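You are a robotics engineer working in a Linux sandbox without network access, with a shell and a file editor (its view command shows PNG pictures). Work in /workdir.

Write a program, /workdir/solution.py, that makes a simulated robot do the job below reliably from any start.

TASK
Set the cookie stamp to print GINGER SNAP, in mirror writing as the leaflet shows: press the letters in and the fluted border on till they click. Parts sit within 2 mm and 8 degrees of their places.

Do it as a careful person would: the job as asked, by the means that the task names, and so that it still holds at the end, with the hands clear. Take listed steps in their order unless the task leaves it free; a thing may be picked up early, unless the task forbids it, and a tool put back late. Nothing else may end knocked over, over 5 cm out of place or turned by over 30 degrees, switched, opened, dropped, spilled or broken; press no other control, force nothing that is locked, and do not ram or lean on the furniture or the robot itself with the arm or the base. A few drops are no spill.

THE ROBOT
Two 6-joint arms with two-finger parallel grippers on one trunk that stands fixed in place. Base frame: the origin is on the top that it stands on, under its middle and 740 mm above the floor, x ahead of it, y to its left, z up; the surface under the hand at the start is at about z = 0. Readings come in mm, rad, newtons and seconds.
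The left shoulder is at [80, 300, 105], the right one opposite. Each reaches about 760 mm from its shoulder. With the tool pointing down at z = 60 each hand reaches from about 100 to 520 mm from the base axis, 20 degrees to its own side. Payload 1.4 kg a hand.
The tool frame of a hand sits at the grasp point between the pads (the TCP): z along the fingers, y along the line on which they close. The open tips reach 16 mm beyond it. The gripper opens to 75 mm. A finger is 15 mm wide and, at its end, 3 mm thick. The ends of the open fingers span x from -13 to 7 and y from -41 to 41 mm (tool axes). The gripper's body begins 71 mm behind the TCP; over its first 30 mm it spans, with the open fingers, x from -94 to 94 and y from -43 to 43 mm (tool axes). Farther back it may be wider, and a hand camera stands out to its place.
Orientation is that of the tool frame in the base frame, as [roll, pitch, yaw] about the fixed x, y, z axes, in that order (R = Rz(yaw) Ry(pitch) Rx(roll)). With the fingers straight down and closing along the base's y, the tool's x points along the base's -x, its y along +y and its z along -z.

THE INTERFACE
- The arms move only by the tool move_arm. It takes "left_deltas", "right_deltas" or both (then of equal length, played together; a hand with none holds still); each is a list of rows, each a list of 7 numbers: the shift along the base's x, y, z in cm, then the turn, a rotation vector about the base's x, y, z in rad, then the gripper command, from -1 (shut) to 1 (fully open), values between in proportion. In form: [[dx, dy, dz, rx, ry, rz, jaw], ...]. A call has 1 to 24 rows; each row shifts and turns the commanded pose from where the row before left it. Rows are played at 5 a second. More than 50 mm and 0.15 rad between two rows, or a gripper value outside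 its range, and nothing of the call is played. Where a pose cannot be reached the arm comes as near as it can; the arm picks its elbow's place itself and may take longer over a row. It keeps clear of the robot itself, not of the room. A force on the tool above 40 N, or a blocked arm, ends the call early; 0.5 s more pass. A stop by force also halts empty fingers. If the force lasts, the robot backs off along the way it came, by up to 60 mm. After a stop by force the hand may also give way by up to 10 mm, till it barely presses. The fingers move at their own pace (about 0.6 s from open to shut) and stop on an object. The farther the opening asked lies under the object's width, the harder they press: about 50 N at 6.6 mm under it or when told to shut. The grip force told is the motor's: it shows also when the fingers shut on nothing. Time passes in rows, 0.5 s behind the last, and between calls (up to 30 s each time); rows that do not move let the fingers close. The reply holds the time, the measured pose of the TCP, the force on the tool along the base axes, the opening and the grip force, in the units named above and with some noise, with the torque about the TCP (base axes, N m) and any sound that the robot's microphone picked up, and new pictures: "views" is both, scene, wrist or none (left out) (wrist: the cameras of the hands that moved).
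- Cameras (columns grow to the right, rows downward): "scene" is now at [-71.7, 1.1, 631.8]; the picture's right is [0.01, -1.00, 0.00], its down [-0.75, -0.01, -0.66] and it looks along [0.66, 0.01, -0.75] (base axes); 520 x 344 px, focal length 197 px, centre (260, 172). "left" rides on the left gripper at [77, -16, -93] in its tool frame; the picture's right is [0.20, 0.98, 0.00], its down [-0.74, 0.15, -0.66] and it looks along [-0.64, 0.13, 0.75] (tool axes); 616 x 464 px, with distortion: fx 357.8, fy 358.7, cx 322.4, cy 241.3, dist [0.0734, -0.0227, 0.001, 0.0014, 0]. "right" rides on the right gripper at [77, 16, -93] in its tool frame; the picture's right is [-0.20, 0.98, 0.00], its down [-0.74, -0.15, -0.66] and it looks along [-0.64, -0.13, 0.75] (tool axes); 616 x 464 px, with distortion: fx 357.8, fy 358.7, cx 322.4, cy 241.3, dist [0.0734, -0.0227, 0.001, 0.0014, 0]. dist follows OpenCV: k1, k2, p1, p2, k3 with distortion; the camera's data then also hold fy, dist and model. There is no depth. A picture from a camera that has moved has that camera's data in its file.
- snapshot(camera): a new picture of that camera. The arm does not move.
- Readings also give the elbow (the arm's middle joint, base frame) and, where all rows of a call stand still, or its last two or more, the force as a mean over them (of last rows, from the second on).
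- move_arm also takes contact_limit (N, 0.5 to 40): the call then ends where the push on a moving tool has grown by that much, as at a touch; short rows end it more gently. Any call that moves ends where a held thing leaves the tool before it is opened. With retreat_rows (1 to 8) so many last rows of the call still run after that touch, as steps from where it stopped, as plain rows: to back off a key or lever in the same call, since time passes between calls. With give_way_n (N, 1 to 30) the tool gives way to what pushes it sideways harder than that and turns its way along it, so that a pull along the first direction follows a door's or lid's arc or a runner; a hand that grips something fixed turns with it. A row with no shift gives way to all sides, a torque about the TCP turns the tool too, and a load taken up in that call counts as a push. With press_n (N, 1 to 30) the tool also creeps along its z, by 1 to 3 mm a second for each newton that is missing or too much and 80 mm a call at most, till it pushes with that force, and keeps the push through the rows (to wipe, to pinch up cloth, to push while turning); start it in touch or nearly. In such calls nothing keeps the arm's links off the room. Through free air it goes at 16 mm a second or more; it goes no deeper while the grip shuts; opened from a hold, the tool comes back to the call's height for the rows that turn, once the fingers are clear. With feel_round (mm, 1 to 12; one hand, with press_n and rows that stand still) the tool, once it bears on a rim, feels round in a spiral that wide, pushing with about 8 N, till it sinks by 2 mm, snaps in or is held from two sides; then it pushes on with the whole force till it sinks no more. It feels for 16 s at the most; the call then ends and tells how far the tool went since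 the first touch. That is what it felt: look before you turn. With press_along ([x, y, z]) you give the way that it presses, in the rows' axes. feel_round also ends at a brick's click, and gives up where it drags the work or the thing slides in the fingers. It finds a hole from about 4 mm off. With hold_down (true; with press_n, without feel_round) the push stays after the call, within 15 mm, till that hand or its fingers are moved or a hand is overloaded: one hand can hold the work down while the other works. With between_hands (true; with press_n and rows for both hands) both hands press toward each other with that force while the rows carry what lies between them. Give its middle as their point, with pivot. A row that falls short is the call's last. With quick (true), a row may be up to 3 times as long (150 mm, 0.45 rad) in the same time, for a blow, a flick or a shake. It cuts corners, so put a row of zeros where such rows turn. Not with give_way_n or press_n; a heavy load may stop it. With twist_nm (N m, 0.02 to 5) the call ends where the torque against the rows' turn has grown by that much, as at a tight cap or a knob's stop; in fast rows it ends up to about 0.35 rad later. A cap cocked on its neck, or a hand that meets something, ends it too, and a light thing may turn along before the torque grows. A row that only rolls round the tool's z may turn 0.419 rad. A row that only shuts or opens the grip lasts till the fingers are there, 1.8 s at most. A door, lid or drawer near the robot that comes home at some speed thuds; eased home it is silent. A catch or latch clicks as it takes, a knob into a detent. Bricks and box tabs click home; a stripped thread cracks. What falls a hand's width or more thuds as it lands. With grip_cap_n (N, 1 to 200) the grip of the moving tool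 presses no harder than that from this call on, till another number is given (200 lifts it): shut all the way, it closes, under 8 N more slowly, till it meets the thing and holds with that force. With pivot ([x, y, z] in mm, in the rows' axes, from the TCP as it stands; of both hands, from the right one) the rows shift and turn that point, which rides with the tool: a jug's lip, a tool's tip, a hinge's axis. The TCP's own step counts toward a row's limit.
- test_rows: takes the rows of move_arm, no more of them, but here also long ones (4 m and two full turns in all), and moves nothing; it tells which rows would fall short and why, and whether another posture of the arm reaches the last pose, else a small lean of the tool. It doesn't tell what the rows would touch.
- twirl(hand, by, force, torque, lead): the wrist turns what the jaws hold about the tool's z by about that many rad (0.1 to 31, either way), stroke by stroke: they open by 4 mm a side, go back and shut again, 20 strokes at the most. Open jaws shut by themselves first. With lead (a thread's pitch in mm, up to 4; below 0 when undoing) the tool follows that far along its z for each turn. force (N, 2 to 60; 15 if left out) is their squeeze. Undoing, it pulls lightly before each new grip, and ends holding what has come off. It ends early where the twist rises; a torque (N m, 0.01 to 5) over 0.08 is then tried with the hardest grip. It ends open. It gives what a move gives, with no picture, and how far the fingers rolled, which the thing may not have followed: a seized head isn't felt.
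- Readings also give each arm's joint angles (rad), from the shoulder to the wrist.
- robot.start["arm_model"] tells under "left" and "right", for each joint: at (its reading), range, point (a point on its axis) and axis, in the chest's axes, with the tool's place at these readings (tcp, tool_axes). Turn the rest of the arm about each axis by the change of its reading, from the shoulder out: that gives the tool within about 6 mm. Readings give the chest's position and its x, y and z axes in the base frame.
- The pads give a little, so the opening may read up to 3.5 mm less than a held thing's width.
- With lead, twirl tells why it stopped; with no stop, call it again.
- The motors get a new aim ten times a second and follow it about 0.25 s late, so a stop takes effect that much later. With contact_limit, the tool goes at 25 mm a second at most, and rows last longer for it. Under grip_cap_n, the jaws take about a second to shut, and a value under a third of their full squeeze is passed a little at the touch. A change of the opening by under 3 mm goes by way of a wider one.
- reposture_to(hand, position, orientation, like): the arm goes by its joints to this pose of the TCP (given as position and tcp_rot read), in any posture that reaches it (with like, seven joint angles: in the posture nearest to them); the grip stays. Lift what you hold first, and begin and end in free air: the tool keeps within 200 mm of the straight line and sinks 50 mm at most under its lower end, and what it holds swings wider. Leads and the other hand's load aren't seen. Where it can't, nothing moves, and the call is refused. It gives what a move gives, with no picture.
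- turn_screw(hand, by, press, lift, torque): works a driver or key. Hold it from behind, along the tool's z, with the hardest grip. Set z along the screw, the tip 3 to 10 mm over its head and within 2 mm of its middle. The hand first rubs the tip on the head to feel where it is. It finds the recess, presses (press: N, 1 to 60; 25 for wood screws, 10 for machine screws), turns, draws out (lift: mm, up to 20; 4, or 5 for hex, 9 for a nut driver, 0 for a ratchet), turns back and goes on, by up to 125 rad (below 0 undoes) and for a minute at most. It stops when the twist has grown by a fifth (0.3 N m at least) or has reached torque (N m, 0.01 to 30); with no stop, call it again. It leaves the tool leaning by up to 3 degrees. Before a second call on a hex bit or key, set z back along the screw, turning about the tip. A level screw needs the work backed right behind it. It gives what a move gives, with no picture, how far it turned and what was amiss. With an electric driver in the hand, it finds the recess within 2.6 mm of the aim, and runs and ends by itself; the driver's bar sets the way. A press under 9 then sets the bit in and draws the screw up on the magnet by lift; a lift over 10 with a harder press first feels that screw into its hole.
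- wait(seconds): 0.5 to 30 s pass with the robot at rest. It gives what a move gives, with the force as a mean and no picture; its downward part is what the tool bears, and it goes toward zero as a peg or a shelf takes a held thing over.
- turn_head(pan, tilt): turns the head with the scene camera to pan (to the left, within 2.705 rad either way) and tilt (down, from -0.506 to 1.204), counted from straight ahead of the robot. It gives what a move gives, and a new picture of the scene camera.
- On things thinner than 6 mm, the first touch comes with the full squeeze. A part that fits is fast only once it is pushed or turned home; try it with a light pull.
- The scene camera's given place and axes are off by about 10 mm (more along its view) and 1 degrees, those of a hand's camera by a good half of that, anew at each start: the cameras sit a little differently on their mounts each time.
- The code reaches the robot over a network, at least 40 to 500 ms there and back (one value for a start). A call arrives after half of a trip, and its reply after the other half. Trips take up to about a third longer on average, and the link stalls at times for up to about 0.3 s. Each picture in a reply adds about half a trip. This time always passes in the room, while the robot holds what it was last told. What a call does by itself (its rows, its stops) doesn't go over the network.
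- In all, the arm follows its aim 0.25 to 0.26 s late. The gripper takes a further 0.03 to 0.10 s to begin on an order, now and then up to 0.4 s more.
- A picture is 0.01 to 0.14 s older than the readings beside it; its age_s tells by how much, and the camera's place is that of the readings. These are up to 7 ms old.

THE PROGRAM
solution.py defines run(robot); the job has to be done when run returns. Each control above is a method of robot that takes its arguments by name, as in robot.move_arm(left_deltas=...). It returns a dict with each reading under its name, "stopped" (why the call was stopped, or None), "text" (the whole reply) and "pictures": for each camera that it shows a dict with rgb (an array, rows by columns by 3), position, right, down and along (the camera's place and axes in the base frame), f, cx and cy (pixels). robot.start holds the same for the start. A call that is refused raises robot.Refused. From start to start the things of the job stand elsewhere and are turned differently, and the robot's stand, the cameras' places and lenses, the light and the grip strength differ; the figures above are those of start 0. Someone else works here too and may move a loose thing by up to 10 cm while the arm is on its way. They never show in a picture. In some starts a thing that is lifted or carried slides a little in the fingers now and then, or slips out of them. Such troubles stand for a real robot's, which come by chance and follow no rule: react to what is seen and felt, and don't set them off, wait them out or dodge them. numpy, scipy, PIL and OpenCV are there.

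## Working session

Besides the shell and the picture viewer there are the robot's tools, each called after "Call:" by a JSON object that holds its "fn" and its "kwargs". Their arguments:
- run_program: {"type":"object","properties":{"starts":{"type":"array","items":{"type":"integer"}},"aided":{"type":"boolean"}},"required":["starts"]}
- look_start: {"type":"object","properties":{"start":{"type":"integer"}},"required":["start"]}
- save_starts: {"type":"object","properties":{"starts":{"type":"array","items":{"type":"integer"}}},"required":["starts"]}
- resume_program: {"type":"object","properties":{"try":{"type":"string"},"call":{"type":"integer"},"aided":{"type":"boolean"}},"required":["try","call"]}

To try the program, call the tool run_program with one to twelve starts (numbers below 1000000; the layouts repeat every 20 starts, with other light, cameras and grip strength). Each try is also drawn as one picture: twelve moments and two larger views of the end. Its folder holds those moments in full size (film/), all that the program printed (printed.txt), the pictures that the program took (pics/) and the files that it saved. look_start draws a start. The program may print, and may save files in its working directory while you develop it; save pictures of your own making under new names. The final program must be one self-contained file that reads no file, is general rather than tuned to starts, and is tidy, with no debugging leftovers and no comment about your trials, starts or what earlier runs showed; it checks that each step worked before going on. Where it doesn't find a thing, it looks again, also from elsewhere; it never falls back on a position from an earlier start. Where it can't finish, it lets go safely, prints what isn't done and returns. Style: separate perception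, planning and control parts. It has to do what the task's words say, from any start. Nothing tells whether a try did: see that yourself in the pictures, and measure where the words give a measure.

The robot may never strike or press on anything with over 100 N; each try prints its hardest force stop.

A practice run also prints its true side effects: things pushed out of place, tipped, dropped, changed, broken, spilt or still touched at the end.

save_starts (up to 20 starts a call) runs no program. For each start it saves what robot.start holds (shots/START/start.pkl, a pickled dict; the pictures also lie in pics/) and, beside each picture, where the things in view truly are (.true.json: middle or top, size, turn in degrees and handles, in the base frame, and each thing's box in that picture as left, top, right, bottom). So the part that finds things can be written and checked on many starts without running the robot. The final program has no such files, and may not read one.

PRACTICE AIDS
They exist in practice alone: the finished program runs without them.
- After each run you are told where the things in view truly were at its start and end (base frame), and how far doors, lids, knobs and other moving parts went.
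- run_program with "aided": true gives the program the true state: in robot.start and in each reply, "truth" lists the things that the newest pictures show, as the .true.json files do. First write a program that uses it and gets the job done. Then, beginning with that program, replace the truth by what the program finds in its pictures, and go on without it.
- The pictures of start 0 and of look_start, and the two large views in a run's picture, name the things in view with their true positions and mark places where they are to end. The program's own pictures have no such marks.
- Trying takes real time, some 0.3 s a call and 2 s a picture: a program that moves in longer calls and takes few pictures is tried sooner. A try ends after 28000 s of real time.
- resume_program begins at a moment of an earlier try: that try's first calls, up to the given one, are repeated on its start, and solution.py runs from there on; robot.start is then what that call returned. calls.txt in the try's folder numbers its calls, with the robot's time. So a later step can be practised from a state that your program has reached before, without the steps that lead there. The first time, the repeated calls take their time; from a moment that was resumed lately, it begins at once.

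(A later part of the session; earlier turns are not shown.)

```bash
cd /workdir; cat src/a_*.py src/b_*.py src/c_*.py
```

```text
"""Sets a cookie stamp to print GINGER SNAP: presses in the ten letters, then the fluted border.

Parts: geometry, models of the things, perception, planning, control, and the job itself.
Lengths are in mm. A pose is a 4x4 matrix; a solid is a convex set of planes (n, d), n.p + d <= 0.
"""
from collections import Counter, namedtuple
from functools import cached_property, lru_cache, partial

import cv2
import numpy as np
from scipy.optimize import least_squares
from scipy.spatial import ConvexHull
from scipy.spatial.transform import Rotation

cv2.setNumThreads(1)
inv, norm = np.linalg.inv, np.linalg.norm

# ======================================================================================
# Geometry
# ======================================================================================

X, Y, Z = np.eye(3)


def pose(place=(0, 0, 0), rotation=np.eye(3)):
    place, rotation = np.asarray(place, float), np.asarray(rotation, float)
    matrix = np.zeros(np.broadcast_shapes(place.shape[:-1], rotation.shape[:-2]) + (4, 4))
    matrix[..., :3, :3], matrix[..., :3, 3], matrix[..., 3, 3] = rotation, place, 1
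    return matrix


def shift(x, y, z):
    return pose(np.stack(np.broadcast_arrays(x, y, z), -1))


def spin(axis, degrees):
    angle = np.radians(degrees)[..., None, None]
    cross = np.cross(np.eye(3), axis)
    return pose(rotation=np.eye(3) + np.sin(angle) * cross + (1 - np.cos(angle)) * cross @ cross)


def twist(vector):
    """The pose for a shift and a rotation vector."""
    return pose(vector[:3], cv2.Rodrigues(np.array(vector[3:6], float))[0])


def untwist(matrix):
    return np.concatenate([matrix[..., :3, 3], Rotation.from_matrix(matrix[..., :3, :3]).as_rotvec()], -1)


def apply(matrix, points):
    moved = np.asarray(points, float) @ np.swapaxes(matrix[..., :3, :3], -1, -2)
    return moved + (matrix[:3, 3] if matrix.ndim == 2 else matrix[..., None, :3, 3])


def unit(vectors):
    return vectors / norm(vectors, axis=-1, keepdims=True)


def apart(a, b):
    """Distance and angle (degrees) between two poses."""
    step = untwist(inv(a) @ b)
    return norm(step[:3]), np.degrees(norm(step[3:]))


def moved(a, b, distance=14, degrees=20):
    """Whether two poses are farther apart than this."""
    return (np.array(apart(a, b)) > (distance, degrees)).any()


def lean(matrix):
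    """Degrees between a pose's z axis and the vertical."""
    return np.degrees(np.arccos(np.clip(matrix[..., 2, 2], -1, 1)))


def heading(matrix):
    return np.degrees(np.arctan2(matrix[1, 0] - matrix[0, 1], matrix[0, 0] + matrix[1, 1]))


def levelled(matrix, height=None):
    return shift(*matrix[:2, 3], matrix[2, 3] if height is None else height) @ spin(Z, heading(matrix))


def grid(*axes):
    return np.stack(np.meshgrid(*axes, indexing='ij'), -1).reshape(-1, len(axes)).astype(float)


def steps(reach, step):
    return np.arange(-reach, reach + step / 2, step)


def nudges(reach, step, turn=0, turn_step=1):
    """Level shifts and turns on a grid."""
    x, y, degrees = grid(steps(reach, step), steps(reach, step), steps(turn, turn_step)).T
    return shift(x, y, 0) @ spin(Z, degrees)


def box(low, high):
    return np.r_[np.c_[np.eye(3), np.negative(high)], np.c_[-np.eye(3), low]]


def hull(points):
    return np.unique(ConvexHull(points).equations.round(5), axis=0)


def placed(solid, matrix):
    return solid @ inv(matrix)


def gap(solid, points):
    """How far points lie outside a solid, at least."""
    return (points @ solid[:, :3].T + solid[:, 3]).max(-1)


def behind(solid, points, margin):
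    """Which points a solid hides from the origin."""
    slope = points @ solid[:, :3].T
    crossing = (margin - solid[:, 3]) / np.where(slope == 0, 1e-9, slope)
    return np.where(slope < 0, crossing, 0).max(-1) < np.where(slope < 0, 1, np.minimum(crossing, 1)).min(-1)


# ======================================================================================
# Models of the things
# ======================================================================================
# An edge point is a row: place, direction along the edge, direction out of the shape, and the
# mix of red, green and blue that falls on the way out (none: any change of colour counts).

RED, BLUE, BRIGHT, DARK, ANY = np.array([[.6, -1, 0], [-1, 0, 1], [.33] * 3, [-.33] * 3, [0] * 3])


def edge(start, end, outward, colour, step=2.5, trim=1.0):
    start, end = np.asarray(start, float), np.asarray(end, float)
    length = norm(end - start)
    count = max(1, round(length / step))
    along = (end - start) / length
    places = start + np.outer(trim + (length - 2 * trim) * (np.arange(count) + .5) / count, along)
    return np.c_[places, np.tile(np.r_[along, outward, colour], (count, 1))]


class Block:
    """The twelve edges of a box, each with the two faces that meet in it."""

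    def __init__(self, low, high, colour, step):
        low, high = np.array(low, float), np.array(high, float)
        self.solid, self.corners = box(low, high), grid(*zip(low, high))
        rows, faces = [], []
        for i in range(6):
            for j in range(i + 1, 6):
                if i % 3 != j % 3:
                    pair = self.solid[[i, j]]
                    ends = self.corners[np.abs(self.corners @ pair[:, :3].T + pair[:, 3]).max(1) < 1e-6]
                    rows.append(edge(*ends, pair[:, :3].sum(0), colour, step))
                    faces += [(i, j)] * len(rows[-1])
        self.points, self.faces = np.vstack(rows), np.array(faces)

    def edges(self, eye, creases=False):
        """The outline as seen from the eye and, if asked, the edges round every face that shows well."""
        slant = self.solid @ np.r_[eye, 1] / norm(eye)
        seen = (slant > .1 * creases)[self.faces].sum(1)
        return self.points[seen >= 1 if creases else seen == 1]


# A letter's frame: origin under its middle, x along its 16 mm side, y to the top of the glyph.
BODY_HEIGHT, LETTER_HEIGHT, STROKE = 22.2, 26.0, 1.1
MIDDLE, SIGN = np.array([0, 0, 12.]), np.array([0, 0, 24.1])
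BODY = Block((-8.05, -10.05, 1.6), (8.05, 10.05, BODY_HEIGHT - .2), ANY, 1.8)
WHOLE_BODY = Block((-8.1, -10.1, .2), (8.1, 10.1, BODY_HEIGHT - .1), ANY, 1.8)
LETTER = Block((-8, -10, 0), (8, 10, LETTER_HEIGHT), ANY, 8)
SIGN_SOLID = box((-6.2, -8.2, BODY_HEIGHT), (6.2, 8.2, LETTER_HEIGHT))
STROKES = {
    'A': [[(-5.1, -7.1), (0, 7.1), (5.1, -7.1)], [(-3.3, -2.6), (3.3, -2.6)]],
    'E': [[(-5.1, 7.1), (5.1, 7.1), (5.1, -7.1), (-5.1, -7.1)], [(5.1, .3), (-2.5, .3)]],
    'G': [[(-5, 5.1), (-2.5, 7.1), (2.5, 7.1), (5.1, 4.3), (5.1, -4.3), (2.5, -7.1), (-2.5, -7.1),
           (-5.1, -4.3), (-5.1, -.6), (-.6, -.6)]],
    'I': [[(-3.5, 7.1), (3.5, 7.1)], [(0, 7.1), (0, -7.1)], [(-3.5, -7.1), (3.5, -7.1)]],
    'N': [[(5.1, -7.1), (5.1, 7.1), (-5.1, -7.1), (-5.1, 7.1)]],
    'P': [[(5.1, -7.1), (5.1, 7.1), (-2.4, 7.1), (-5.1, 5), (-5.1, 1.1), (-2.4, -1.1), (5.1, -1.1)]],
    'R': [[(5.1, -7.1), (5.1, 7.1), (-2.5, 7.1), (-5.1, 5.1), (-5.1, 1.6), (-2.5, -.4), (5.1, -.4)],
          [(0, -.4), (-5.1, -7.1)]],
    'S': [[(-5, 5.2), (-2.6, 7.1), (2.6, 7.1), (5.1, 5.1), (5.1, 2.2), (2.6, .4), (-2.6, -.4), (-5.1, -2.2),
           (-5.1, -5.1), (-2.6, -7.1), (2.6, -7.1), (5, -5.2)]],
}
SAME_UPSIDE_DOWN = 'INS'


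def on_face(points):
    """Which points in the plane lie on the face that bears the sign."""
    return (np.abs(points) < (7.6, 9.6)).all(-1)


class Glyph:
    """The raised red sign on a letter, in mirror writing."""

    def __init__(self, lines):
        self.segments = np.array([pair for line in lines for pair in zip(line, line[1:])], float)
        rows = []
        for start, end in np.pad(self.segments, ((0, 0), (0, 0), (0, 1))):
            along = unit(end - start)
            side = np.cross(Z, along)
            for out in (side, -side):
                rows.append(edge(start + STROKE * out, end + STROKE * out, out, RED, 1.3, .2))
            for tip, out in ((start, -along), (end, along)):
                rows.append(np.r_[tip + STROKE * out, side, out, RED])
        rows = np.vstack(rows)
        self.outline = rows[self.distance(rows[:, :2] + .5 * rows[:, 6:8]) > .48]

    def distance(self, points):
        """How far points in the plane lie outside the strokes."""
        start, run = self.segments[:, 0], self.segments[:, 1] - self.segments[:, 0]
        offset = points[..., None, :] - start
        part = np.clip((offset * run).sum(-1) / (run * run).sum(-1), 0, 1)
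        return norm(offset - part[..., None] * run, axis=-1).min(-1) - STROKE

    def edges(self, eye):
        """The outline of the red as seen from the eye, and the edges of the body that it leaves free."""
        sight = eye[:2] / max(eye[2] - LETTER_HEIGHT, 1)
        red = self.outline.copy()
        red[:, 2] = np.where(red[:, 6:8] @ sight > 0, BODY_HEIGHT, LETTER_HEIGHT)
        red[~on_face(red[:, :2] + .5 * red[:, 6:8] + (BODY_HEIGHT - red[:, 2:3]) * sight), 9:] = ANY
        body = BODY.edges(eye)
        rows = np.r_[red, body]
        probe = np.r_[red[:, :2] + .7 * red[:, 6:8], body[:, :2]]
        rise = np.linspace(BODY_HEIGHT, LETTER_HEIGHT, 4) - rows[:, 2:3]
        room = self.distance(probe[:, None] + rise[..., None] * sight).min(1)
        return rows[room > np.repeat([.55, .8], [len(red), len(body)])]


GLYPHS = {name: Glyph(lines) for name, lines in STROKES.items()}

# The border's frame: origin under its middle, y along its length.
BORDER_HEIGHT, HOLE_HALF, WALL_MIDDLE = 28.0, np.array([35.6, 66.4]), np.array([37.2, 68.2])
BORDER = Block((-39.4, -70.7, .8), (39.4, 70.7, BORDER_HEIGHT), RED, 2.3)
HOLE = Block((*-HOLE_HALF, 2.3), (*HOLE_HALF, BORDER_HEIGHT), RED, 2.3)
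WALLS = [box((-39, -70, 0), (-35.4, 70, 28)), box((35.4, -70, 0), (39, 70, 28)),
         box((-39, -70, 0), (39, -66.4, 28)), box((-39, 66.4, 0), (39, 70, 28))]


def rectangle(half, height, step):
    corners = np.c_[np.multiply(half, [(1, 1), (-1, 1), (-1, -1), (1, -1)]), [height] * 4]
    return np.vstack([np.linspace(a, b, round(norm(b - a) / step), endpoint=False)
                      for a, b in zip(corners, np.roll(corners, 1, 0))])


def border_edges(eye):
    """The border's outline and that of the opening through it.

    Seen at a flat angle, the top of a far wall may glare; from near, the crease inside it stands in for it.
    """
    outline = BORDER.edges(eye)
    outline[:, :2] -= .57 * outline[:, 6:8] * np.abs(outline[:, 5:6])
    rims = HOLE.points[HOLE.points[:, 5] == 0] * np.r_[[1] * 6, -1, -1, 0, 1, 1, 1]
    other = HOLE.corners[:2, 2].sum() - rims[:, 2:3]
    through = eye + (rims[:, :3] - eye) * (other - eye[2]) / (rims[:, 2:3] - eye[2])
    creases = rims[((eye - rims[:, :3]) * rims[:, 6:9]).sum(1) > 15] * np.r_[[1] * 9, ANY]

    def glaring(rows):
        distance = norm(eye - rows[:, :3], axis=1)
        return (rows[:, 2] == BORDER_HEIGHT) & (distance < 260) & (eye[2] - BORDER_HEIGHT < .68 * distance)

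    return np.r_[outline[~glaring(outline)], creases[glaring(creases)] + np.r_[.45 * Z, [0] * 9],
                 rims[(np.abs(through[:, :2]) < HOLE_HALF - .5).all(1)]]


# The stamp's frame: origin on the middle of its blue plate, x toward the row of six sockets.
STAMP_HEIGHT, SOCKET_DEPTH, SOCKET_HALF = 34.0, 10.0, np.array([10.4, 8.4])
PLATE = Block((-34.86, -65.91, -9.84), (34.86, 65.91, 0), BLUE, 3)
FOOT = box((-50, -80, -STAMP_HEIGHT), (50, 80, -10))
TEXT = 'GINGERSNAP'
SEATS = [shift(x, 20 * i - 10 * (count - 1), -SOCKET_DEPTH) @ spin(Z, -90)
         for x, count in ((19, 6), (-19, 4)) for i in range(count)]
BORDER_SEAT = shift(0, 0, -12)
UNDER_SIGN = box((-8, -10, 0), (8, 10, BODY_HEIGHT - 1.2))


def stamp_edges(eye, filled):
    """The plate's outline, the near rims of the empty sockets and the signs in the filled ones."""
    rows = [PLATE.edges(eye)]
    for socket, seat in enumerate(SEATS):
        if socket in filled:
            sign = GLYPHS[TEXT[socket]].edges(apply(inv(seat), eye))
            sign = sign[sign[:, 2] >= BODY_HEIGHT][::2]
            rows.append(np.c_[apply(seat, sign[:, :3]), sign[:, 3:6] @ seat[:3, :3].T,
                              sign[:, 6:9] @ seat[:3, :3].T, sign[:, 9:]])
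            continue
        centre, half = seat[:3, 3] * [1, 1, 0], np.r_[SOCKET_HALF, 0]
        for out in (X, -X, Y, -Y):
            middle, run = centre + out * half, np.cross(Z, out) * half
            if (eye - middle) @ out > -3:
                rows.append(edge(middle - run, middle + run, -out, BRIGHT, 3.2, 1.5))
    rows = np.vstack(rows)
    for socket in filled:
        rows = rows[~behind(placed(UNDER_SIGN, pose(-eye) @ SEATS[socket]), rows[:, :3] - eye, .8)]
    return rows


# The leaflet's frame: origin under the middle of its front edge, x to the back. It leans back.
LEAFLET_SOLID = hull([(x, y, z) for y in (-212, 212) for x, z in ((0, 0), (153, 267), (195, 0))])
LEAFLET_INK = np.array([[' .+#'.index(cell) for cell in row] for row in (
    '...... ..  .... ... ', '     +. ...... .. ..', '                    ', '.++.    +++.  ...   ',
    '.####+ .++++. .++++.', '+####+ .+++.. ..++. ', '..+++. .....   .... ', '                    ',
    '.    .        .. ...', ' ..    .#++.  ......', '.++++. +####+.#####+', '.+++++ #####+.#####+',
    '.++##. ..++#..#####+', '.....         ......', '....................')], float).ravel()
LEAFLET_CELLS = apply(spin(Y, 30), grid(np.arange(290, 0, -20), np.arange(190, -200, -20), [0])[:, ::-1])

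# The hand, in the tool's frame. FINGER: corners of one finger, y counted from its inner face.
DOWN, TIP, JAW_OPEN = spin(Y, 180), 14.0, 75.0
FINGER = np.array([(6.42, 2.36, 15.04), (6.69, 7.19, -13.04), (7.01, 22.44, -50), (4.88, .03, 14.54),
                   (-6.42, -.35, 12.34), (-37.34, 1.32, -22), (6, 0, -22), (6, 0, -14), (-75, 3, -64),
                   (9, 3, -66), (9, 34, -66)])
PALM = np.r_[grid([-94, -72, 72, 94], steps(43, 17.2), [-71]), grid([-40, 0, 40], [-43, 0, 43], [-71]),
             grid([-94, 0, 100], [-43, 43], [-105]), grid([-50, 50], [-45, 45], [-150, -210])]


def fingers(opening):
    return [(FINGER + Y * opening / 2) * [1, side, 1] for side in (1, -1)]


def finger_edges(opening):
    return np.vstack([edge(corners[a], corners[b], Y * side * out, DARK, 2.2, 1.5)
                      for corners, side in zip(fingers(opening), (1, -1))
                      for a, b, out in ((0, 1, 1), (1, 2, 1), (3, 4, -1), (4, 5, -1))])


@lru_cache
def hand_solids(opening):
    """What hides things from the hand's own camera."""
    pieces = [0, 1, 3, 4, 5, 6], [1, 2, 5, 7, 8, 9, 10]
    return [hull(corners[piece]) for corners in fingers(opening) for piece in pieces] + [
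        box((-94, -45, -140), (10, 45, -62))]


def hand_points(opening):
    """Points on the hand that must keep clear of things."""
    return np.vstack([np.linspace(corners[a], corners[b], count) for corners in fingers(opening)
                      for a, b, count in ((0, 1, 4), (1, 2, 3), (4, 5, 5), (5, 8, 3), (3, 4, 2))] + [PALM])


# ======================================================================================
# Perception
# ======================================================================================

CELL = 2.5
TABLE = np.stack(np.meshgrid(np.arange(20, 700, CELL), np.arange(-700, 700, CELL), [0.], indexing='ij'), -1)[:, :, 0]


class Fit(namedtuple('Fit', 'pose share count')):
    """A fitted pose, with the share and the number of edge points that the picture bears out."""

    @property
    def merit(self):
        return self.count * self.share ** 2


@lru_cache
def lens_maps(fx, fy, cx, cy, distortion, shape):
    lens = np.array([[fx, 0, cx], [0, fy, cy], [0, 0, 1]])
    u, v = cv2.initUndistortRectifyMap(lens, np.array(distortion), None, lens, shape[::-1], cv2.CV_32FC1)
    return u, v, (u > 3) & (u < shape[1] - 4) & (v > 3) & (v < shape[0] - 4)


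def camera_pose(data):
    axes = Rotation.from_matrix(np.transpose([data['right'], data['down'], data['along']]))
    return pose(data['position'], axes.as_matrix())


class Picture:
    """An undistorted picture with the camera's pose and the solids that stand in its view."""

    def __init__(self, data, camera=None, solids=()):
        self.focal = np.array([data['f'], data.get('fy', data['f'])])
        self.centre = np.array([data['cx'], data['cy']])
        rgb = np.asarray(data['rgb'], np.float32)
        u, v, self.valid = lens_maps(*self.focal, *self.centre, tuple(data.get('dist', (0.,) * 5)), rgb.shape[:2])
        self.rgb = np.clip(cv2.remap(rgb, u, v, cv2.INTER_CUBIC, borderMode=cv2.BORDER_REPLICATE), 0, 255)
        camera = camera_pose(data) if camera is None else camera
        self.camera, self.view, self.eye, self.solids = camera, inv(camera), camera[:3, 3], list(solids)

    @cached_property
    def red(self):
        red, green, blue = cv2.split(self.rgb)
        return np.clip((red + blue - 2 * green) / (red + green + blue + 30) / .18 - .1, 0, 1)

    @cached_property
    def warmth(self):
        """Below zero on the blue plate, well above it on wood."""
        red, _, blue = cv2.split(cv2.GaussianBlur(self.rgb, (0, 0), 1))
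        return (red - blue) / (red + blue + 20)

    def distance(self, point):
        return norm(point - self.eye)

    def scale(self, point):
        """Pixels to the mm at a point."""
        return self.focal[0] / max(apply(self.view, point)[2], 50)

    def pixels(self, points):
        local = apply(self.view, points)
        return local[..., :2] / np.maximum(local[..., 2:], 1) * self.focal + self.centre

    def on_level(self, pixels, height):
        """Where the rays through pixels meet a level plane."""
        flat = (pixels - self.centre) / self.focal
        rays = np.concatenate([flat, np.ones_like(flat[..., :1])], -1) @ self.camera[:3, :3].T
        return self.eye + rays * (height - self.eye[2]) / np.minimum(rays[..., 2:], -1e-3)

    def sample(self, image, pixels):
        flat = pixels.reshape(-1, 2).astype(np.float32)
        padded = np.resize(flat, (len(flat) // 512 + 1, 512, 2))
        values = cv2.remap(image, padded, None, cv2.INTER_LINEAR, borderMode=cv2.BORDER_REPLICATE)
        return values.reshape((-1,) + image.shape[2:])[:len(flat)].reshape(pixels.shape[:-1] + image.shape[2:])

    def sees(self, points, solids=(), margin=.8):
        """Which points lie in the picture with nothing in front of them."""
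        pixels = self.pixels(points)
        inside = np.clip(pixels, 0, np.array(self.valid.shape[::-1]) - 1).astype(int)
        seen = self.valid[inside[..., 1], inside[..., 0]] & (np.abs(pixels - inside).max(-1) < 1)
        local = apply(self.view, points)
        seen &= local[..., 2] > 20
        for solid in (*self.solids, *solids):
            seen &= ~behind(solid @ self.camera, local, margin)
        return seen

    def open_to(self, height, solids=(), margin=2):
        """A mask of the pixels whose rays get down to a level."""
        rows, columns = self.valid.shape
        pixels = np.stack(np.meshgrid(np.arange(1.5, columns, 4), np.arange(1.5, rows, 4)), -1)
        seen = self.sees(self.on_level(pixels, height), solids, margin).astype(np.float32)
        return (cv2.resize(seen, (columns, rows)) > .7) * self.valid.astype(np.float32)

    def from_above(self, image, height):
        """An image laid out on the cells of the table, as if all it shows were at that height."""
        return self.sample(image, self.pixels(TABLE + Z * height))

    def project_edges(self, rows, matrix):
        """Pixels of edge points, and the directions across the edges and out of the shape."""
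        pixels = self.pixels(apply(matrix, rows[:, :3]))
        along, out = (self.pixels(apply(matrix, rows[:, :3] + .01 * rows[:, k:k + 3])) - pixels for k in (3, 6))
        across = along[..., ::-1] * [1, -1] / (norm(along, axis=-1, keepdims=True) + 1e-12)
        return pixels, np.where((across * out).sum(-1, keepdims=True) < 0, -across, across)

    def contrast(self, inner, outer, colours):
        """The step between two colours in the mix asked for, relative to their brightness."""
        step = inner - outer
        size = np.where(colours.any(-1), (step * colours).sum(-1), norm(step, axis=-1) * .5)
        return size / ((inner + outer).mean(-1) / 2 + 30)

    def find_edges(self, pixels, across, colours, reach):
        """For each edge point, how far off the edge lies in the picture, and its contrast."""
        steps = np.arange(-reach - 1.5, reach + 1.6, .5)
        lines = pixels[:, None] + steps[:, None] * across[:, None]
        along = across[:, None, ::-1] * [1, -1]
        profile = sum(self.sample(self.rgb, lines + k * along) for k in (-.8, 0, .8)) / 3
        fall = profile[:, :-4] - profile[:, 4:]
        fall = np.where(colours.any(-1)[:, None], (fall * colours[:, None]).sum(-1), norm(fall, axis=-1))
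        steps, rows = steps[2:-2], np.arange(len(pixels))
        best = (fall * np.exp(-.5 * (steps / reach) ** 2))[:, 1:-1].argmax(1) + 1
        a, b, c = (fall[rows, best + k] for k in (-1, 0, 1))
        offset = steps[best] + .5 * np.clip(.5 * (a - c) / np.minimum(a - 2 * b + c, -1e-6), -1, 1)
        return offset, self.contrast(profile[rows, best], profile[rows, best + 4], colours)

    def rate(self, edges, start, poses, solids=(), width=1.0):
        """How well a model's edges, as they look at start, meet the picture's at each of some poses."""
        rows = edges(apply(inv(start), self.eye))
        rows = rows[self.sees(apply(start, rows[:, :3]), solids)]
        if len(rows) < 8:
            return np.zeros(len(poses))
        rows = rows[::len(rows) // 160 + 1]
        across = self.project_edges(rows, start)[1] * max(1.5, width * self.scale(start[:3, 3]))
        pixels = self.pixels(apply(poses, rows[:, :3]))
        inner, outer = (self.sample(self.rgb, pixels + side * across) for side in (-1, 1))
        return np.clip(self.contrast(inner, outer, rows[:, 9:]), -.1, .25).mean(1)

    def fit(self, edges, start, spread, reach, solids=(), axes=np.eye(3), prior=None):
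        """Fits a model's edges to those within reach (mm) in the picture.

        spread tells how far (mm, degrees) along and about the axes it may lie from the prior pose.
        """
        matrix, prior = start, start if prior is None else prior
        weights = np.kron(np.eye(2), axes.T @ prior[:3, :3]) / np.r_[spread[:3], np.radians(spread[3:])][:, None]
        stiffness, widest = weights.T @ weights, reach * self.scale(start[:3, 3])
        for span in [round(r) for r in widest * .65 ** np.arange(8) if r > 2.5] + [2, 2]:
            rows = edges(apply(inv(matrix), self.eye))
            rows = rows[self.sees(apply(matrix, rows[:, :3]), solids)]
            if len(rows) < 8:
                return Fit(matrix, 0, 0)
            pixels, across = self.project_edges(rows, matrix)
            offset, contrast = self.find_edges(pixels, across, rows[:, 9:], span)
            found, target = contrast > .045, pixels + across * offset[:, None]
            for _ in range(3):
                local = apply(self.view @ matrix, rows[:, :3])
                depth = np.maximum(local[:, 2:], 1)
                miss = ((target - local[:, :2] / depth * self.focal - self.centre) * across).sum(1)
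                pull = across * self.focal / depth
                pull = np.c_[pull, -(pull * local[:, :2] / depth).sum(1)] @ (self.view @ matrix)[:3, :3]
                slope = np.c_[pull, np.cross(rows[:, :3], pull)]
                weighted = slope.T * found / ((span / 4) ** 2 + miss ** 2)
                matrix = matrix @ twist(np.linalg.solve(
                    weighted @ slope + stiffness, weighted @ miss - stiffness @ untwist(inv(prior) @ matrix)))
        good = found & (np.abs(miss) < 1)
        return Fit(matrix, good.mean(), good.sum())
```

```bash
cd /workdir; cat src/d_*.py
```

```text
def climb(rate, best, *stages):
    """Searches level poses on ever finer grids. Returns the best and its rating."""
    for stage in stages:
        poses = best @ nudges(*stage)
        ratings = rate(poses)
        best = poses[ratings.argmax()]
    return best, ratings.max()


def peaks(image, size, least):
    """Places on the table where an image from above, smoothed over size (mm), peaks."""
    smooth = cv2.GaussianBlur(image, (0, 0), size / CELL / 3)
    top = (smooth > least) & (smooth == cv2.dilate(smooth, np.ones((round(size / CELL) | 1,) * 2)))
    return TABLE[top][np.argsort(-smooth[top])]


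def find_mount(shots, mount, opening):
    """Where a hand's camera sits, from the fingers in the mean of its pictures."""
    mean = Picture({**shots[0], 'rgb': np.mean([shot['rgb'] for shot in shots], 0)}, np.eye(4))
    rows, start = finger_edges(opening), inv(mount)
    poses = pose(grid(steps(14, 1.4), steps(14, 1.4), steps(20, 4))) @ start
    best = poses[mean.rate(lambda eye: rows, start, poses, width=1.5).argmax()]
    fit = mean.fit(lambda eye: rows, best, (6, 6, 10, .6, .6, .6), 2.5, prior=start)
    return inv(fit.pose) if fit.share > .45 else mount


def find_table_sides(pictures):
    """How far the wooden top reaches to the left and to the right."""
    places, wood, seen = grid(np.arange(-40, 640, 5), steps(1000, 5), [0]), 0, 1e-6
    for picture in pictures:
        pixels, shown = picture.pixels(places), picture.sees(places)
        warmth, red = picture.sample(picture.warmth, pixels), picture.sample(picture.rgb, pixels)[:, 0]
        typical = shown & (warmth > np.percentile(warmth[shown & (norm(places, axis=1) < 600)], 70))
        wood += shown * (warmth > .68 * np.median(warmth[typical])) * (red > .55 * np.percentile(red[typical], 75))
        seen += shown
    sides = []
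    for beyond in (places[:, 1] - 480, -places[:, 1] - 480):
        index = np.int32(beyond[beyond >= 0]) // 5
        share = np.bincount(index, wood[beyond >= 0]) / (np.bincount(index, seen[beyond >= 0]) + 5)
        sides.append(480 + 5 * np.cumsum(np.minimum(share, .3) - .08).argmax())
    return sides


def find_leaflet(picture, near, *stages):
    """Matches the leaflet's pattern of ink. Returns its pose and the correlation."""
    free = picture.open_to(0)
    blur = partial(cv2.GaussianBlur, ksize=(0, 0), sigmaX=min(6 * picture.scale(apply(near, (60, 0, 100))), 12))
    dark = -blur(picture.rgb.mean(2) * free) / (blur(free) + 1e-3)
    both = np.dstack([dark, free])

    def rate(poses):
        values, seen = np.moveaxis(picture.sample(both, picture.pixels(apply(poses, LEAFLET_CELLS))), -1, 0)
        count = seen.sum(1, keepdims=True) + 1e-6
        a, b = ((v - (v * seen).sum(1, keepdims=True) / count) * seen for v in (values, LEAFLET_INK))
        return (a * b).sum(1) / (norm(a, axis=1) * norm(b, axis=1) + 1e-6) * np.minimum(count[:, 0] / 70, 1)

    return climb(rate, near, *stages)


def spot_stamp(picture, solids):
    """The rough pose of the largest blue patch, or None."""
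    free = picture.open_to(STAMP_HEIGHT, solids)
    cold = np.maximum(.04 - picture.warmth, 0) * free
    coldest = cv2.GaussianBlur(picture.from_above(cold, STAMP_HEIGHT), (0, 0), 12 / CELL).max()
    blue = np.clip(3 * cold / max(coldest, .05) - 1, 0, 1)
    found = peaks(picture.from_above(blue, STAMP_HEIGHT), 90, .12)
    if not len(found):
        return None
    inside = grid(steps(30, 10), steps(60, 12), [-5])
    around = np.r_[rectangle((43, 74), -5, 12), rectangle((55, 86), -5, 12)]
    image, weights = (blue - .25) * free, np.repeat([1, -1], [len(inside), len(around)])

    def rate(poses):
        return picture.sample(image, picture.pixels(apply(poses, np.r_[inside, around]))) @ weights

    return climb(rate, pose(found[0] + Z * STAMP_HEIGHT), (50, 10, 90, 12), (9, 3, 9, 3))[0]


def lock_on(picture, edges, start, spread, solids):
    """Fits a level thing that lies within about 8 mm of start."""
    best, _ = climb(lambda poses: picture.rate(edges, start, poses, solids, 1.2), start, (8, 2, 4.5, 1.5))
    return picture.fit(edges, best, spread, 3, solids)


def find_stamp(picture, near, filled, solids, slack=1.0):
    """The best fit of the stamp, starting from where it was and from where blue shows."""
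    edges, spread = partial(stamp_edges, filled=filled), np.multiply((6, 6, 3, 1, 1, 4), slack)
    starts, spotted = [levelled(near, STAMP_HEIGHT)], spot_stamp(picture, solids)
    if spotted is not None:
        if len(filled) < 4:
            spotted = picture.fit(PLATE.edges, spotted, spread, 10, solids).pose
        starts += [spotted, spotted @ spin(Z, 180)]
    fits = [lock_on(picture, edges, start, spread, solids) for start in starts]
    return max(fits, key=lambda fit: fit.merit * (1 if apart(fit.pose, near)[1] < 90 else .85))


def find_border(picture, near, solids):
    """The best fit of the border, starting from where it was and from where much red shows."""
    spread = (6, 6, 3, 1.5, 1.5, 4)
    fits = [] if near is None else [lock_on(picture, border_edges, near, spread, solids)]
    if fits and fits[0].share > .75 and fits[0].count > 120:
        return fits[0]
    free = picture.open_to(BORDER_HEIGHT, solids)
    rims = np.vstack([rectangle(WALL_MIDDLE, height, 12) for height in (4, BORDER_HEIGHT - 2)])
    for place in peaks(picture.from_above(picture.red * free, 18), 120, .07)[:1]:
        image = cv2.GaussianBlur((picture.red - .25) * free, (0, 0), 2.5 * picture.scale(place))
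        best, _ = climb(lambda poses: picture.sample(image, picture.pixels(apply(poses, rims))).mean(1),
                        pose(place + 3 * Z), (63, 7, 90, 9), (6, 2, 8, 2))
        fits.append(lock_on(picture, border_edges, best, spread, solids))
    return max(fits, key=lambda fit: fit.merit, default=Fit(None, 0, 0))


SIGN_STEP, SIGN_SIZE, SIGN_SLIDE = .75, 39, 8
SIGN_GRID = SIGN_STEP * grid(*[steps(SIGN_SIZE // 2, 1)] * 2, [0])
SIGN_KEYS = [(name, turn) for name in GLYPHS for turn in range(0, 180 if name in SAME_UPSIDE_DOWN else 360, 10)]
SIGN_RISES = np.linspace(BODY_HEIGHT, LETTER_HEIGHT, 6) - SIGN[2]
GLARES = 0, .5, .9


@lru_cache
def sign_masks():
    """Every glyph, and the face that it stands on, at every turn."""
    places = [(name, apply(spin(Z, -turn), SIGN_GRID)[:, :2]) for name, turn in SIGN_KEYS]
    masks = [(np.clip(.5 - GLYPHS[name].distance(points), 0, 1), on_face(points)) for name, points in places]
    return np.float32(masks).swapaxes(0, 1).reshape(2, -1, SIGN_SIZE, SIGN_SIZE)


def sign_match(layers, face, red, seen):
    """How well glyphs, given layer by layer, correlate with patches of red. Glare may pale their tops."""
    whole, matches = np.max(layers, 0), []
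    area = np.maximum(face, whole > .5)
    count, total, squares = area @ seen.T + 1e-3, area @ (red * seen).T, area @ (red ** 2 * seen).T
    for glare in GLARES:
        model = area * (whole - glare * layers[-1])
        mean = model @ seen.T / count
        spread = (model ** 2 @ seen.T - count * mean ** 2 + 5) * (squares - total ** 2 / count + .004 * count)
        matches.append((model @ (red * seen).T - mean * total) / np.sqrt(spread) - .04 * glare)
    return np.max(matches, 0), count / area.sum(-1, keepdims=True)


def likeness(picture, name, matrix, solids):
    """How well a glyph at a pose matches the red there (1: fully), and what share of it is in view."""
    points, eye = grid(steps(12, .6), steps(14, .6), [SIGN[2]]), apply(inv(matrix), picture.eye)
    rays = points[:, :2] + SIGN_RISES[:, None, None] * (eye - points)[:, :2] / max(eye[2] - SIGN[2], 1)
    layers = np.clip(.5 - GLYPHS[name].distance(rays) * picture.scale(matrix[:3, 3]) / 2.5, 0, 1)
    points = apply(matrix, points)
    red, seen = picture.sample(picture.red, picture.pixels(points)), picture.sees(points, solids)
    match, in_view = sign_match(layers, on_face(rays[0]), red, 1. * seen)
    return match, in_view[0]


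class Reading(namedtuple('Reading', 'name fit match in_view')):
    @property
    def score(self):
        return self.match + .4 * self.fit.share

    @property
    def sound(self):
        return self.score > 1.08 and self.fit.share > .62 and self.fit.count > 45 and self.in_view > .75


def read_as(picture, name, start, solids):
    fit = picture.fit(GLYPHS[name].edges, start, (4, 4, 2, .7, .7, 8), 1.6, solids)
    return Reading(name, fit, *likeness(picture, name, fit.pose, solids))


def read_letter(picture, pixel, level, solids):
    """The likeliest readings of an upright letter whose red lies about a pixel, the best first."""
    centre = picture.on_level(pixel, level + SIGN[2])
    span = steps(SIGN_SIZE // 2 + SIGN_SLIDE, 1)
    points = centre + SIGN_STEP * grid(span, span, [0])
    red, seen = (np.lib.stride_tricks.sliding_window_view(np.float32(image).reshape(len(span), -1), (SIGN_SIZE,) * 2)
                 .reshape(-1, SIGN_SIZE ** 2)
                 for image in (picture.sample(picture.red, picture.pixels(points)), picture.sees(points, solids)))
    sight = (picture.eye - centre)[:2] / (picture.eye - centre)[2]
    glyphs, faces = sign_masks()

    def layer(masks, rise):
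        return np.roll(masks, np.round(-sight * rise / SIGN_STEP).astype(int), (1, 2)).reshape(len(masks), -1)

    match, in_view = sign_match([layer(glyphs, rise) for rise in SIGN_RISES], layer(faces, SIGN_RISES[0]), red, seen)
    match *= np.minimum(in_view + .3, 1)
    slides, tried, readings = SIGN_STEP * grid(*[steps(SIGN_SLIDE, 1)] * 2, [0]), [], []
    for index in np.argsort(-match.max(1))[:40]:
        name, turn = SIGN_KEYS[index]
        if len(tried) > 4 or match[index].max() < max(match.max() - .15, .35):
            break
        if not any(name == other and abs((turn - angle + 180) % 360 - 180) < 40 for other, angle in tried):
            tried.append((name, turn))
            start = pose(centre + slides[match[index].argmax()] - SIGN) @ spin(Z, turn)
            readings.append(read_as(picture, name, start, solids))
    return sorted(readings, key=lambda reading: -reading.score)


def read_again(picture, name, near, solids):
    """Looks for a known letter near its last place."""
    rate = partial(picture.rate, GLYPHS[name].edges, near, solids=solids, width=.7)
    return read_as(picture, name, climb(rate, near, (12, 1.5, 4, 4))[0], solids)


def tipped_edges(eye):
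    return WHOLE_BODY.edges(eye, creases=True)


def pale_spots(picture, free, least):
    """Places where something of a letter's size is paler than what is round it."""
    pale = picture.from_above(picture.rgb.min(2), 16)
    seen = picture.from_above(free, 16) * (norm(TABLE - picture.eye, axis=-1) < 350)
    shares = [cv2.GaussianBlur(seen, (0, 0), size / CELL) for size in (5, 15)]
    inner, outer = (cv2.GaussianBlur(pale * seen, (0, 0), size / CELL) / (share + 1e-3)
                    for size, share in zip((5, 15), shares))
    return peaks((inner - outer) / (outer + 25) * (shares[0] > .8), 8, least) + 16 * Z


def turns(axis, tips, headings):
    heading, tip = grid(np.arange(0, headings, 10), tips).T
    return spin(Z, heading) @ spin(axis, tip)


LYING = np.r_[turns(Y, [90], 180), turns(X, [90, 180], 180)]
LEANING = np.r_[turns(Y, [35, 62], 360), turns(X, [35, 62], 360)]


def plain(picture, matrix, solids):
    """Whether the faces of a body that show, but for the one with the sign, are each of one pale colour."""
    warmth = []
    for face, plane in enumerate(WHOLE_BODY.solid):
        points = MIDDLE + grid(steps(5, 1), steps(7, 1), steps(7, 1))
        points = apply(matrix, points - np.outer(gap(plane[None], points), plane[:3]))
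        pixels = picture.pixels(points[picture.sees(points, solids)])
        slant = unit(picture.eye - points.mean(0)) @ matrix[:3, :3] @ plane[:3]
        if face != 2 and slant > .3 and len(pixels) > 500:
            green = picture.sample(picture.rgb, pixels)[:, 1]
            if green.std() > .3 * green.mean() or picture.sample(picture.red, pixels).mean() > .15:
                return False
            warmth.append(picture.sample(picture.warmth, pixels).mean())
    return -.08 < min(warmth, default=1) < .22


def sign_side(picture, matrix):
    """A body's pose, turned so that its sign is where red shows, or else out of sight."""
    options = matrix @ pose(MIDDLE) @ spin(X, [0, 90, 180, 270]) @ pose(-MIDDLE)
    points = apply(matrix, MIDDLE) + grid(steps(24, .8), steps(24, .8), [0])
    red, rays = picture.sample(picture.red, picture.pixels(points)), 2 * (points - picture.eye)

    def borne_out(option):
        sign, body = (behind(placed(solid, pose(-picture.eye) @ option), rays, 0) for solid in (SIGN_SOLID, BODY.solid))
        faces_camera = apply(inv(option), picture.eye)[2] > BODY_HEIGHT
        return (red - .1) @ (sign & (faces_camera | ~body))

    return max(options, key=borne_out)


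def fit_body(picture, start, level, tilt, solids):
    """Fits a letter's bare body, and slides it along the line of sight till it rests on a level."""
    fit = picture.fit(tipped_edges, start, (4, 4, 2, tilt, tilt, 10), 2, solids)
    ray, lowest = apply(fit.pose, MIDDLE) - picture.eye, apply(fit.pose, LETTER.corners)[:, 2].min()
    whole = picture.sees(apply(fit.pose, LETTER.corners)).mean() > .7
    sound = whole and fit.count > 35 and plain(picture, fit.pose, solids)
    return Fit(pose(ray * (level - lowest) / ray[2]) @ fit.pose, fit.share * sound, fit.count)


def find_tipped(picture, spot, level, solids):
    """The best fit of a letter that lies, leans or stands on its head at a pale spot."""
    fits, shifts = [], nudges(10.5, 1.5)
    for turned, tilt, favour in ((LYING, 1, 1), (LEANING, 12, .8)):
        heights = level - apply(turned, LETTER.corners - MIDDLE)[..., 2].min(1)
        starts = pose(picture.on_level(picture.pixels(spot), heights[:, None])) @ turned @ pose(-MIDDLE)
        ratings = np.array([picture.rate(tipped_edges, start, shifts @ start, solids) for start in starts])
        for index in np.argsort(-ratings.max(1))[:10]:
            start = shifts[ratings[index].argmax()] @ starts[index]
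            fit = picture.fit(tipped_edges, start, (4, 4, 2, tilt, tilt, 10), 2, solids)
            fits.append((fit.merit * favour, fit))
        best = max(fits, key=lambda fit: fit[0])[1]
        if not .55 < best.share < .9:
            break
    return fit_body(picture, sign_side(picture, best.pose), level, 1, solids)


def follow_tipped(picture, near, solids):
    """The best fit of a tipped letter near its last place."""
    middle = pose(apply(near, MIDDLE))
    poses = middle @ nudges(15, 1.5, 8, 4) @ inv(middle) @ near
    start = poses[picture.rate(tipped_edges, near, poses, solids).argmax()]
    tilt = 1 if abs(lean(near) - 90) < 6 else 8
    return fit_body(picture, start, apply(near, LETTER.corners)[:, 2].min(), tilt, solids)


def find_held(picture, part, tool, solids, may_slide):
    """Where a part sits between the fingers, or None. It has slid only if the picture clearly says so."""
    axes = tool[:3, :3]
    give, swing, least = (2, 9, .75) if part.name == BORDER_NAME else (1, 36, .7)
    firm, loose = (.6, .3 * give, .6, .5 * give, 1.5, .5), (4, .5 * give, 4, give, 8, give)
    fit = picture.fit(part.edges, part.pose, firm, 1.5, solids, axes)
    if may_slide and fit.share < .8:
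        guesses = []
        for turn in steps(swing, swing / 6):
            start = tool @ shift(0, 0, TIP) @ spin(Y, turn) @ shift(0, 0, -TIP) @ inv(tool) @ part.pose
            poses = pose(grid(steps(12, 1.5), [0], steps(12, 1.5)) @ axes.T / give) @ start
            ratings = picture.rate(part.edges, start, poses, solids, 1 / give)
            guesses.append((ratings.max(), poses[ratings.argmax()]))
        starts = [part.pose] + [start for _, start in sorted(guesses, key=lambda guess: -guess[0])[:3]]
        slid = max((picture.fit(part.edges, start, loose, 2, solids, axes) for start in starts),
                   key=lambda fit: fit.share)
        if slid.share > max(fit.share + .15, least) and slid.count > 30:
            fit = slid
    return fit.pose if fit.share > .6 and fit.count > 25 else None
```

```bash
cd /workdir; cat src/e_*.py
```

```text
BORDER_NAME, TIPPED = 'border', '?'
CELLS = TABLE[4::8, 4::8].reshape(-1, 3)


def view_quality(rays):
    """How well a letter can be read along rays from the camera."""
    distance = norm(rays, axis=-1)
    return np.clip((430 - distance) / 130, 0, 1) * np.clip((-rays[..., 2] / distance - .4) / .25, 0, 1)


def ways_round(name):
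    return spin(Z, [0, 180] if name == BORDER_NAME or name in SAME_UPSIDE_DOWN + TIPPED else [0])


class Part:
    """A loose letter or the border. A letter that does not stand upright has no name yet."""

    def __init__(self, name, matrix):
        self.name, self.pose, self.seen, self.evidence = name, matrix, None, 0

    @property
    def shape(self):
        return BORDER if self.name == BORDER_NAME else LETTER

    @property
    def edges(self):
        return {BORDER_NAME: border_edges, TIPPED: tipped_edges}.get(self.name) or GLYPHS[self.name].edges

    @property
    def middle(self):
        return apply(self.pose, MIDDLE)

    def solids(self):
        return [placed(solid, self.pose) for solid in (WALLS if self.name == BORDER_NAME else [LETTER.solid])]

    def update(self, matrix, picture):
        """Takes a new sighting; a part that looks the same both ways keeps its way round."""
        self.pose = min(matrix @ ways_round(self.name), key=lambda turned: apart(turned, self.pose)[1])
        self.seen = picture

    def take(self, reading, weight, picture):
        """Counts a reading for or against the letter's name and turn."""
        agrees = reading.name == self.name and any(
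            apart(turned, self.pose)[1] < 40 for turned in reading.fit.pose @ ways_round(self.name))
        self.evidence = min(self.evidence + (weight if agrees else -weight), 1.5)
        if agrees or self.evidence < 0:
            self.name, self.evidence = reading.name, abs(self.evidence)
            self.update(reading.fit.pose, picture)


class World:
    """What is known of the table, brought up to date by every picture."""

    def __init__(self, leaflet, stamp, sides):
        self.leaflet, self.leaflet_doubt, self.stamp, self.stamp_seen = leaflet, 30, stamp, None
        self.parts, self.filled, self.framed = [], set(), False
        self.clicks, self.suspects, self.puzzles = 0, Counter(), Counter()
        self.sides, self.bare = sides, np.zeros(TABLE.shape[:2], np.float32)
        self.on_table = (np.abs(CELLS[:, 1] - (sides[0] - sides[1]) / 2) < sum(sides) / 2 - 70) & (CELLS[:, 0] > 70)
        self.interest = 1.0 * self.on_table * (np.hypot(CELLS[:, 0] - 60, np.abs(CELLS[:, 1]) - 300) < 580)

    def named(self, name):
        return [part for part in self.parts if part.name == name]

    def letters(self):
        return [part for part in self.parts if part.name != BORDER_NAME]

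    def leaflet_solid(self):
        return placed(LEAFLET_SOLID, self.leaflet)

    def room(self):
        """What may stand beyond the table's sides and behind the leaflet."""
        back = apply(self.leaflet, 195 * X)[0]
        return [np.array([plane]) for plane in ((0, -1, 0, self.sides[0] - 30), (0, 1, 0, self.sides[1] - 30), (-1, 0, 0, back))]

    def stamp_solids(self):
        return [placed(solid, self.stamp) for solid in (FOOT, PLATE.solid)]

    def in_sockets(self, solid, but=None):
        return [placed(solid, self.stamp @ SEATS[socket]) for socket in self.filled - {but}]

    def on_stamp(self):
        """The stamp with the letters in it."""
        return self.stamp_solids() + self.in_sockets(LETTER.solid)

    def walls(self):
        borders = [Part(BORDER_NAME, self.stamp @ BORDER_SEAT)] if self.framed else self.named(BORDER_NAME)
        return [solid for border in borders for solid in border.solids()]

    def solids(self, but=None):
        loose = [solid for part in self.parts if part is not but for solid in part.solids()]
        return [self.leaflet_solid(), *self.on_stamp(), *loose, *(self.walls() if self.framed else ())]

    def wonder_about(self, place, radius, weight):
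        self.interest += weight * self.on_table * np.exp(-.5 * (norm(CELLS[:, :2] - place[:2], axis=1) / radius) ** 2)

    def forget(self, part):
        if part in self.parts:
            self.parts.remove(part)
        self.wonder_about(part.middle, 70, 2)

    def missing(self):
        return [name for socket, name in enumerate(TEXT) if socket not in self.filled]

    def lacking(self, held=None, unsure=()):
        """Whether any letter is neither set, nor held, nor known to be somewhere."""
        known = Counter(part.name for part in self.parts + [held] if part and part not in unsure)
        return (Counter(self.missing()) - known).total() > known[TIPPED]

    def doubtful(self):
        """The letters that have not been read for sure, or of which there seem to be too many."""
        return [part for part in self.letters() if part.name != TIPPED and (
            part.evidence < .3 or len(self.named(part.name)) > self.missing().count(part.name))]

    def owed(self):
        """How many of the seated parts have yet to click."""
        return len(self.filled) + self.framed - self.clicks

    def hear(self, sounds, place):
        """Counts the clicks. After a pop, what is seated near the place has likely come loose."""
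        self.clicks += min(sounds.count('snap') - sounds.count('pop'), 1)
        if 'pop' in sounds:
            local = apply(inv(self.stamp), place)
            for socket in self.filled:
                self.suspects[socket] += .03 + np.exp(-(norm((SEATS[socket][:3, 3] - local)[:2]) / 22) ** 2)
            self.suspects[BORDER_NAME] += .3 * self.framed

    def seat(self, key):
        """Notes that a socket's letter, or the border, is in its seat, whether it has clicked or not."""
        if key == BORDER_NAME:
            self.framed = True
        else:
            self.filled.add(key)
        self.suspects[key] += .8

    def unseat(self, key):
        if key == BORDER_NAME:
            self.framed = False
            self.parts.append(Part(BORDER_NAME, self.stamp @ BORDER_SEAT))
        self.filled.discard(key)
        del self.suspects[key]
        self.wonder_about(self.stamp[:3, 3], 70, 3)

    def observe(self, picture, held=None):
        self.observe_leaflet(picture)
        self.observe_stamp(picture)
        if not self.framed and not (held and held.name == BORDER_NAME):
            self.observe_border(picture)
        self.observe_table(picture)
        if len(self.filled) < len(TEXT):
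            self.observe_letters(picture, held)

    def observe_leaflet(self, picture):
        found, match = find_leaflet(picture, self.leaflet, (30, 6, 4, 2), (4, 2, 1, 1))
        if match < .8:
            found, match = find_leaflet(picture, self.leaflet, (120, 15, 12, 6), (12, 4, 4, 2))
        if match > .85:
            self.leaflet, self.leaflet_doubt = found, 0

    def observe_stamp(self, picture):
        fit = find_stamp(picture, self.stamp, self.filled, [self.leaflet_solid(), *self.walls()])
        least = .78 if moved(fit.pose, self.stamp, 8, 3) else .55
        if fit.share > least and fit.count > 85 and lean(fit.pose) < 5 and view_quality(fit.pose[:3, 3] - picture.eye):
            self.stamp, self.stamp_seen = fit.pose, picture

    def observe_border(self, picture):
        known = next(iter(self.named(BORDER_NAME)), None)
        fit = find_border(picture, known and known.pose, [self.leaflet_solid(), *self.on_stamp()])
        if fit.share > .68 and fit.count > (90 if known and apart(fit.pose, known.pose)[0] < 10 else 140):
            if not known:
                known = Part(BORDER_NAME, fit.pose)
                self.parts.append(known)
            known.update(fit.pose, picture)

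    def observe_table(self, picture):
        """Marks where bare wood shows, and loses interest in what has been seen."""
        solids, signs = self.solids(), CELLS + SIGN
        near = np.clip((430 - norm(TABLE - picture.eye, axis=-1)) / 150, 0, 1)
        weight = .7 * near * picture.from_above(picture.open_to(0, solids), 0)
        self.bare += weight * ((picture.from_above(picture.warmth, 0) > .17) - self.bare)
        seen = .4 * picture.sees(signs) + .55 * picture.sees(signs, solids)
        self.interest *= 1 - view_quality(signs - picture.eye) * seen

    def observe_letters(self, picture, held):
        """Reads every red spot, follows the known letters and, if any is lacking, looks into what is left over."""
        walls = self.walls()
        solids = self.on_stamp() + walls
        free = (picture.open_to(LETTER_HEIGHT, [self.leaflet_solid()])
                * picture.open_to(0, walls + self.in_sockets(SIGN_SOLID), 3))
        spots = peaks(picture.from_above(picture.red * free, LETTER_HEIGHT), 20, .04) + Z * LETTER_HEIGHT
        near = spots[norm(spots - picture.eye, axis=1) < 420][:14]
        unread = [spot for spot in near if not self.read_spot(picture, spot, solids)]
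        expected = [part for part in self.letters()
                    if picture.distance(part.middle) < 300 and picture.sees(part.middle[None]).all()]
        for part in expected:
            if part.seen is not picture:
                self.follow(picture, part, free, spots, solids)
        if self.lacking(held, [part for part in expected + self.named(TIPPED) if part.seen is not picture]):
            unread += self.observe_tipped(picture, solids)
            for spot in unread:
                self.puzzle_over(picture, spot)

    def levels_under(self, picture, spot):
        """The heights at which a letter with its red at a spot may stand."""
        over_stamp = apply(inv(self.stamp), picture.on_level(picture.pixels(spot), STAMP_HEIGHT + 18))
        if (np.abs(over_stamp[:2]) > (60, 90)).any():
            return [2]
        return [2, STAMP_HEIGHT, STAMP_HEIGHT - 9] if self.stamp_seen is picture or not self.filled else []

    def read_spot(self, picture, spot, solids):
        readings = sorted((reading for level in self.levels_under(picture, spot)
                           for reading in read_letter(picture, picture.pixels(spot), level, solids)),
                          key=lambda reading: -reading.score)
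        if not readings or not readings[0].sound:
            return False
        best, found = readings[0], Part(readings[0].name, readings[0].fit.pose)
        for socket, seat in enumerate(SEATS):
            if TEXT[socket] == best.name and not all(
                    moved(found.pose, way, 5, 10) for way in self.stamp @ seat @ ways_round(best.name)):
                if socket not in self.filled:
                    self.seat(socket)
                return True
        lead = best.score - max([other.score for other in readings if other.name != best.name], default=0)
        weight = .01 + min(lead / .12, 1) * max(view_quality(found.middle - picture.eye), .1)
        namesakes = self.named(best.name) if len(self.named(best.name)) >= self.missing().count(best.name) else []
        same = [part for part in self.letters() if norm(part.middle - found.middle) < (
            40 if part in namesakes and part.seen is not picture else 18)]
        part = min(same, key=lambda part: norm(part.middle - found.middle), default=found)
        if part is found:
            self.parts.append(part)
        part.take(best, weight, picture)
        return True

    def follow(self, picture, part, free, spots, solids):
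        """Finds a known letter again, or forgets it where its place is seen empty."""
        if part.name == TIPPED:
            fit = follow_tipped(picture, part.pose, solids)
            fit = fit if fit.share > .66 else None
        else:
            reading = read_again(picture, part.name, part.pose, solids)
            fit = reading.fit if reading.score > 1 and reading.fit.share > .5 and reading.fit.count > 30 else None
        if fit:
            return part.update(fit.pose, picture)
        around = part.middle + grid([-14, 14], [-14, 14], [12])
        in_view = picture.sample(free, picture.pixels(around)).all() and picture.sees(around, self.solids(part)).all()
        if part.name == TIPPED:
            spots = pale_spots(picture, free, .2)
        if in_view and not (norm(spots - part.middle, axis=1) < 35).any():
            self.forget(part)

    def observe_tipped(self, picture, solids):
        """Fits a letter's body to pale spots that nothing known accounts for. Returns those where none fits."""
        foot, plate = self.stamp_solids()
        known = [solid for part in self.letters() if part.seen is picture for solid in part.solids()]
        free = (picture.open_to(16, [self.leaflet_solid()], -10) * picture.open_to(0, solids[2:] + known, 3)
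                * np.maximum(picture.open_to(0, [foot], 3), 1 - picture.open_to(0, [plate], -2)))
        unexplained = []
        for spot in [spot for spot in pale_spots(picture, free, .27) if gap(self.leaflet_solid(), spot) > 0][:3]:
            fits = [find_tipped(picture, spot, level, solids) for level in self.levels_under(picture, spot)]
            fit = max(fits, key=lambda fit: fit.merit, default=Fit(None, 0, 0))
            if fit.share < .72 or lean(fit.pose) < 12 or view_quality(spot - picture.eye) < .6:
                unexplained.append(spot)
                continue
            found = Part(TIPPED, fit.pose)
            self.parts = [part for part in self.parts if part.name == BORDER_NAME or part.seen is picture
                          or norm(part.middle - found.middle) > 22] + [found]
            found.seen = picture
        return unexplained

    def puzzle_over(self, picture, spot):
        """Marks a spot that was not made out for another look, with less hope each time."""
        offsets = [norm(picture.pixels(part.middle) - picture.pixels(spot)) for part in self.letters()]
        if min(offsets, default=np.inf) > 25 * picture.scale(spot) and self.levels_under(picture, spot):
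            place = tuple(spot[:2] // 40)
            self.wonder_about(spot, 15, 5 * .4 ** self.puzzles[place])
            self.puzzles[place] += view_quality(spot - picture.eye)

    def check_socket(self, picture, socket):
        """How high (mm) the right letter stands over its seat: inf where it is not there, None where it is unclear."""
        name, seat = TEXT[socket], self.stamp @ SEATS[socket]
        solids = [*self.in_sockets(UNDER_SIGN, socket), *self.stamp_solids(), *self.walls()]
        poses = seat @ shift(0, 0, np.arange(0, 11.))
        start = poses[picture.rate(GLYPHS[name].edges, seat, poses, solids, .7).argmax()]
        fit = picture.fit(GLYPHS[name].edges, start, (.3, .3, 3, 1, 1, 1.5), 1.5, solids)
        reading, offset = Reading(name, fit, *likeness(picture, name, fit.pose, solids)), untwist(inv(seat) @ fit.pose)
        if self.stamp_seen is not picture or reading.in_view < .8:
            return None
        if reading.match > .7 and reading.score > 1 and norm(offset[:2]) < 2:
            return offset[2]
        return np.inf if reading.score < .8 else None

    def check_border(self, picture):
        """How high (mm) the border's highest corner stands over its seat, or None where that is unclear."""
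        seat = self.stamp @ BORDER_SEAT
        fit = picture.fit(border_edges, seat, (.4, .4, 4, 3, 3, .4), 5, self.on_stamp())
        if self.stamp_seen is not picture or fit.share < .6 or fit.count < 120:
            return None
        return (apply(inv(seat) @ fit.pose, BORDER.corners) - BORDER.corners)[:, 2].max()
```

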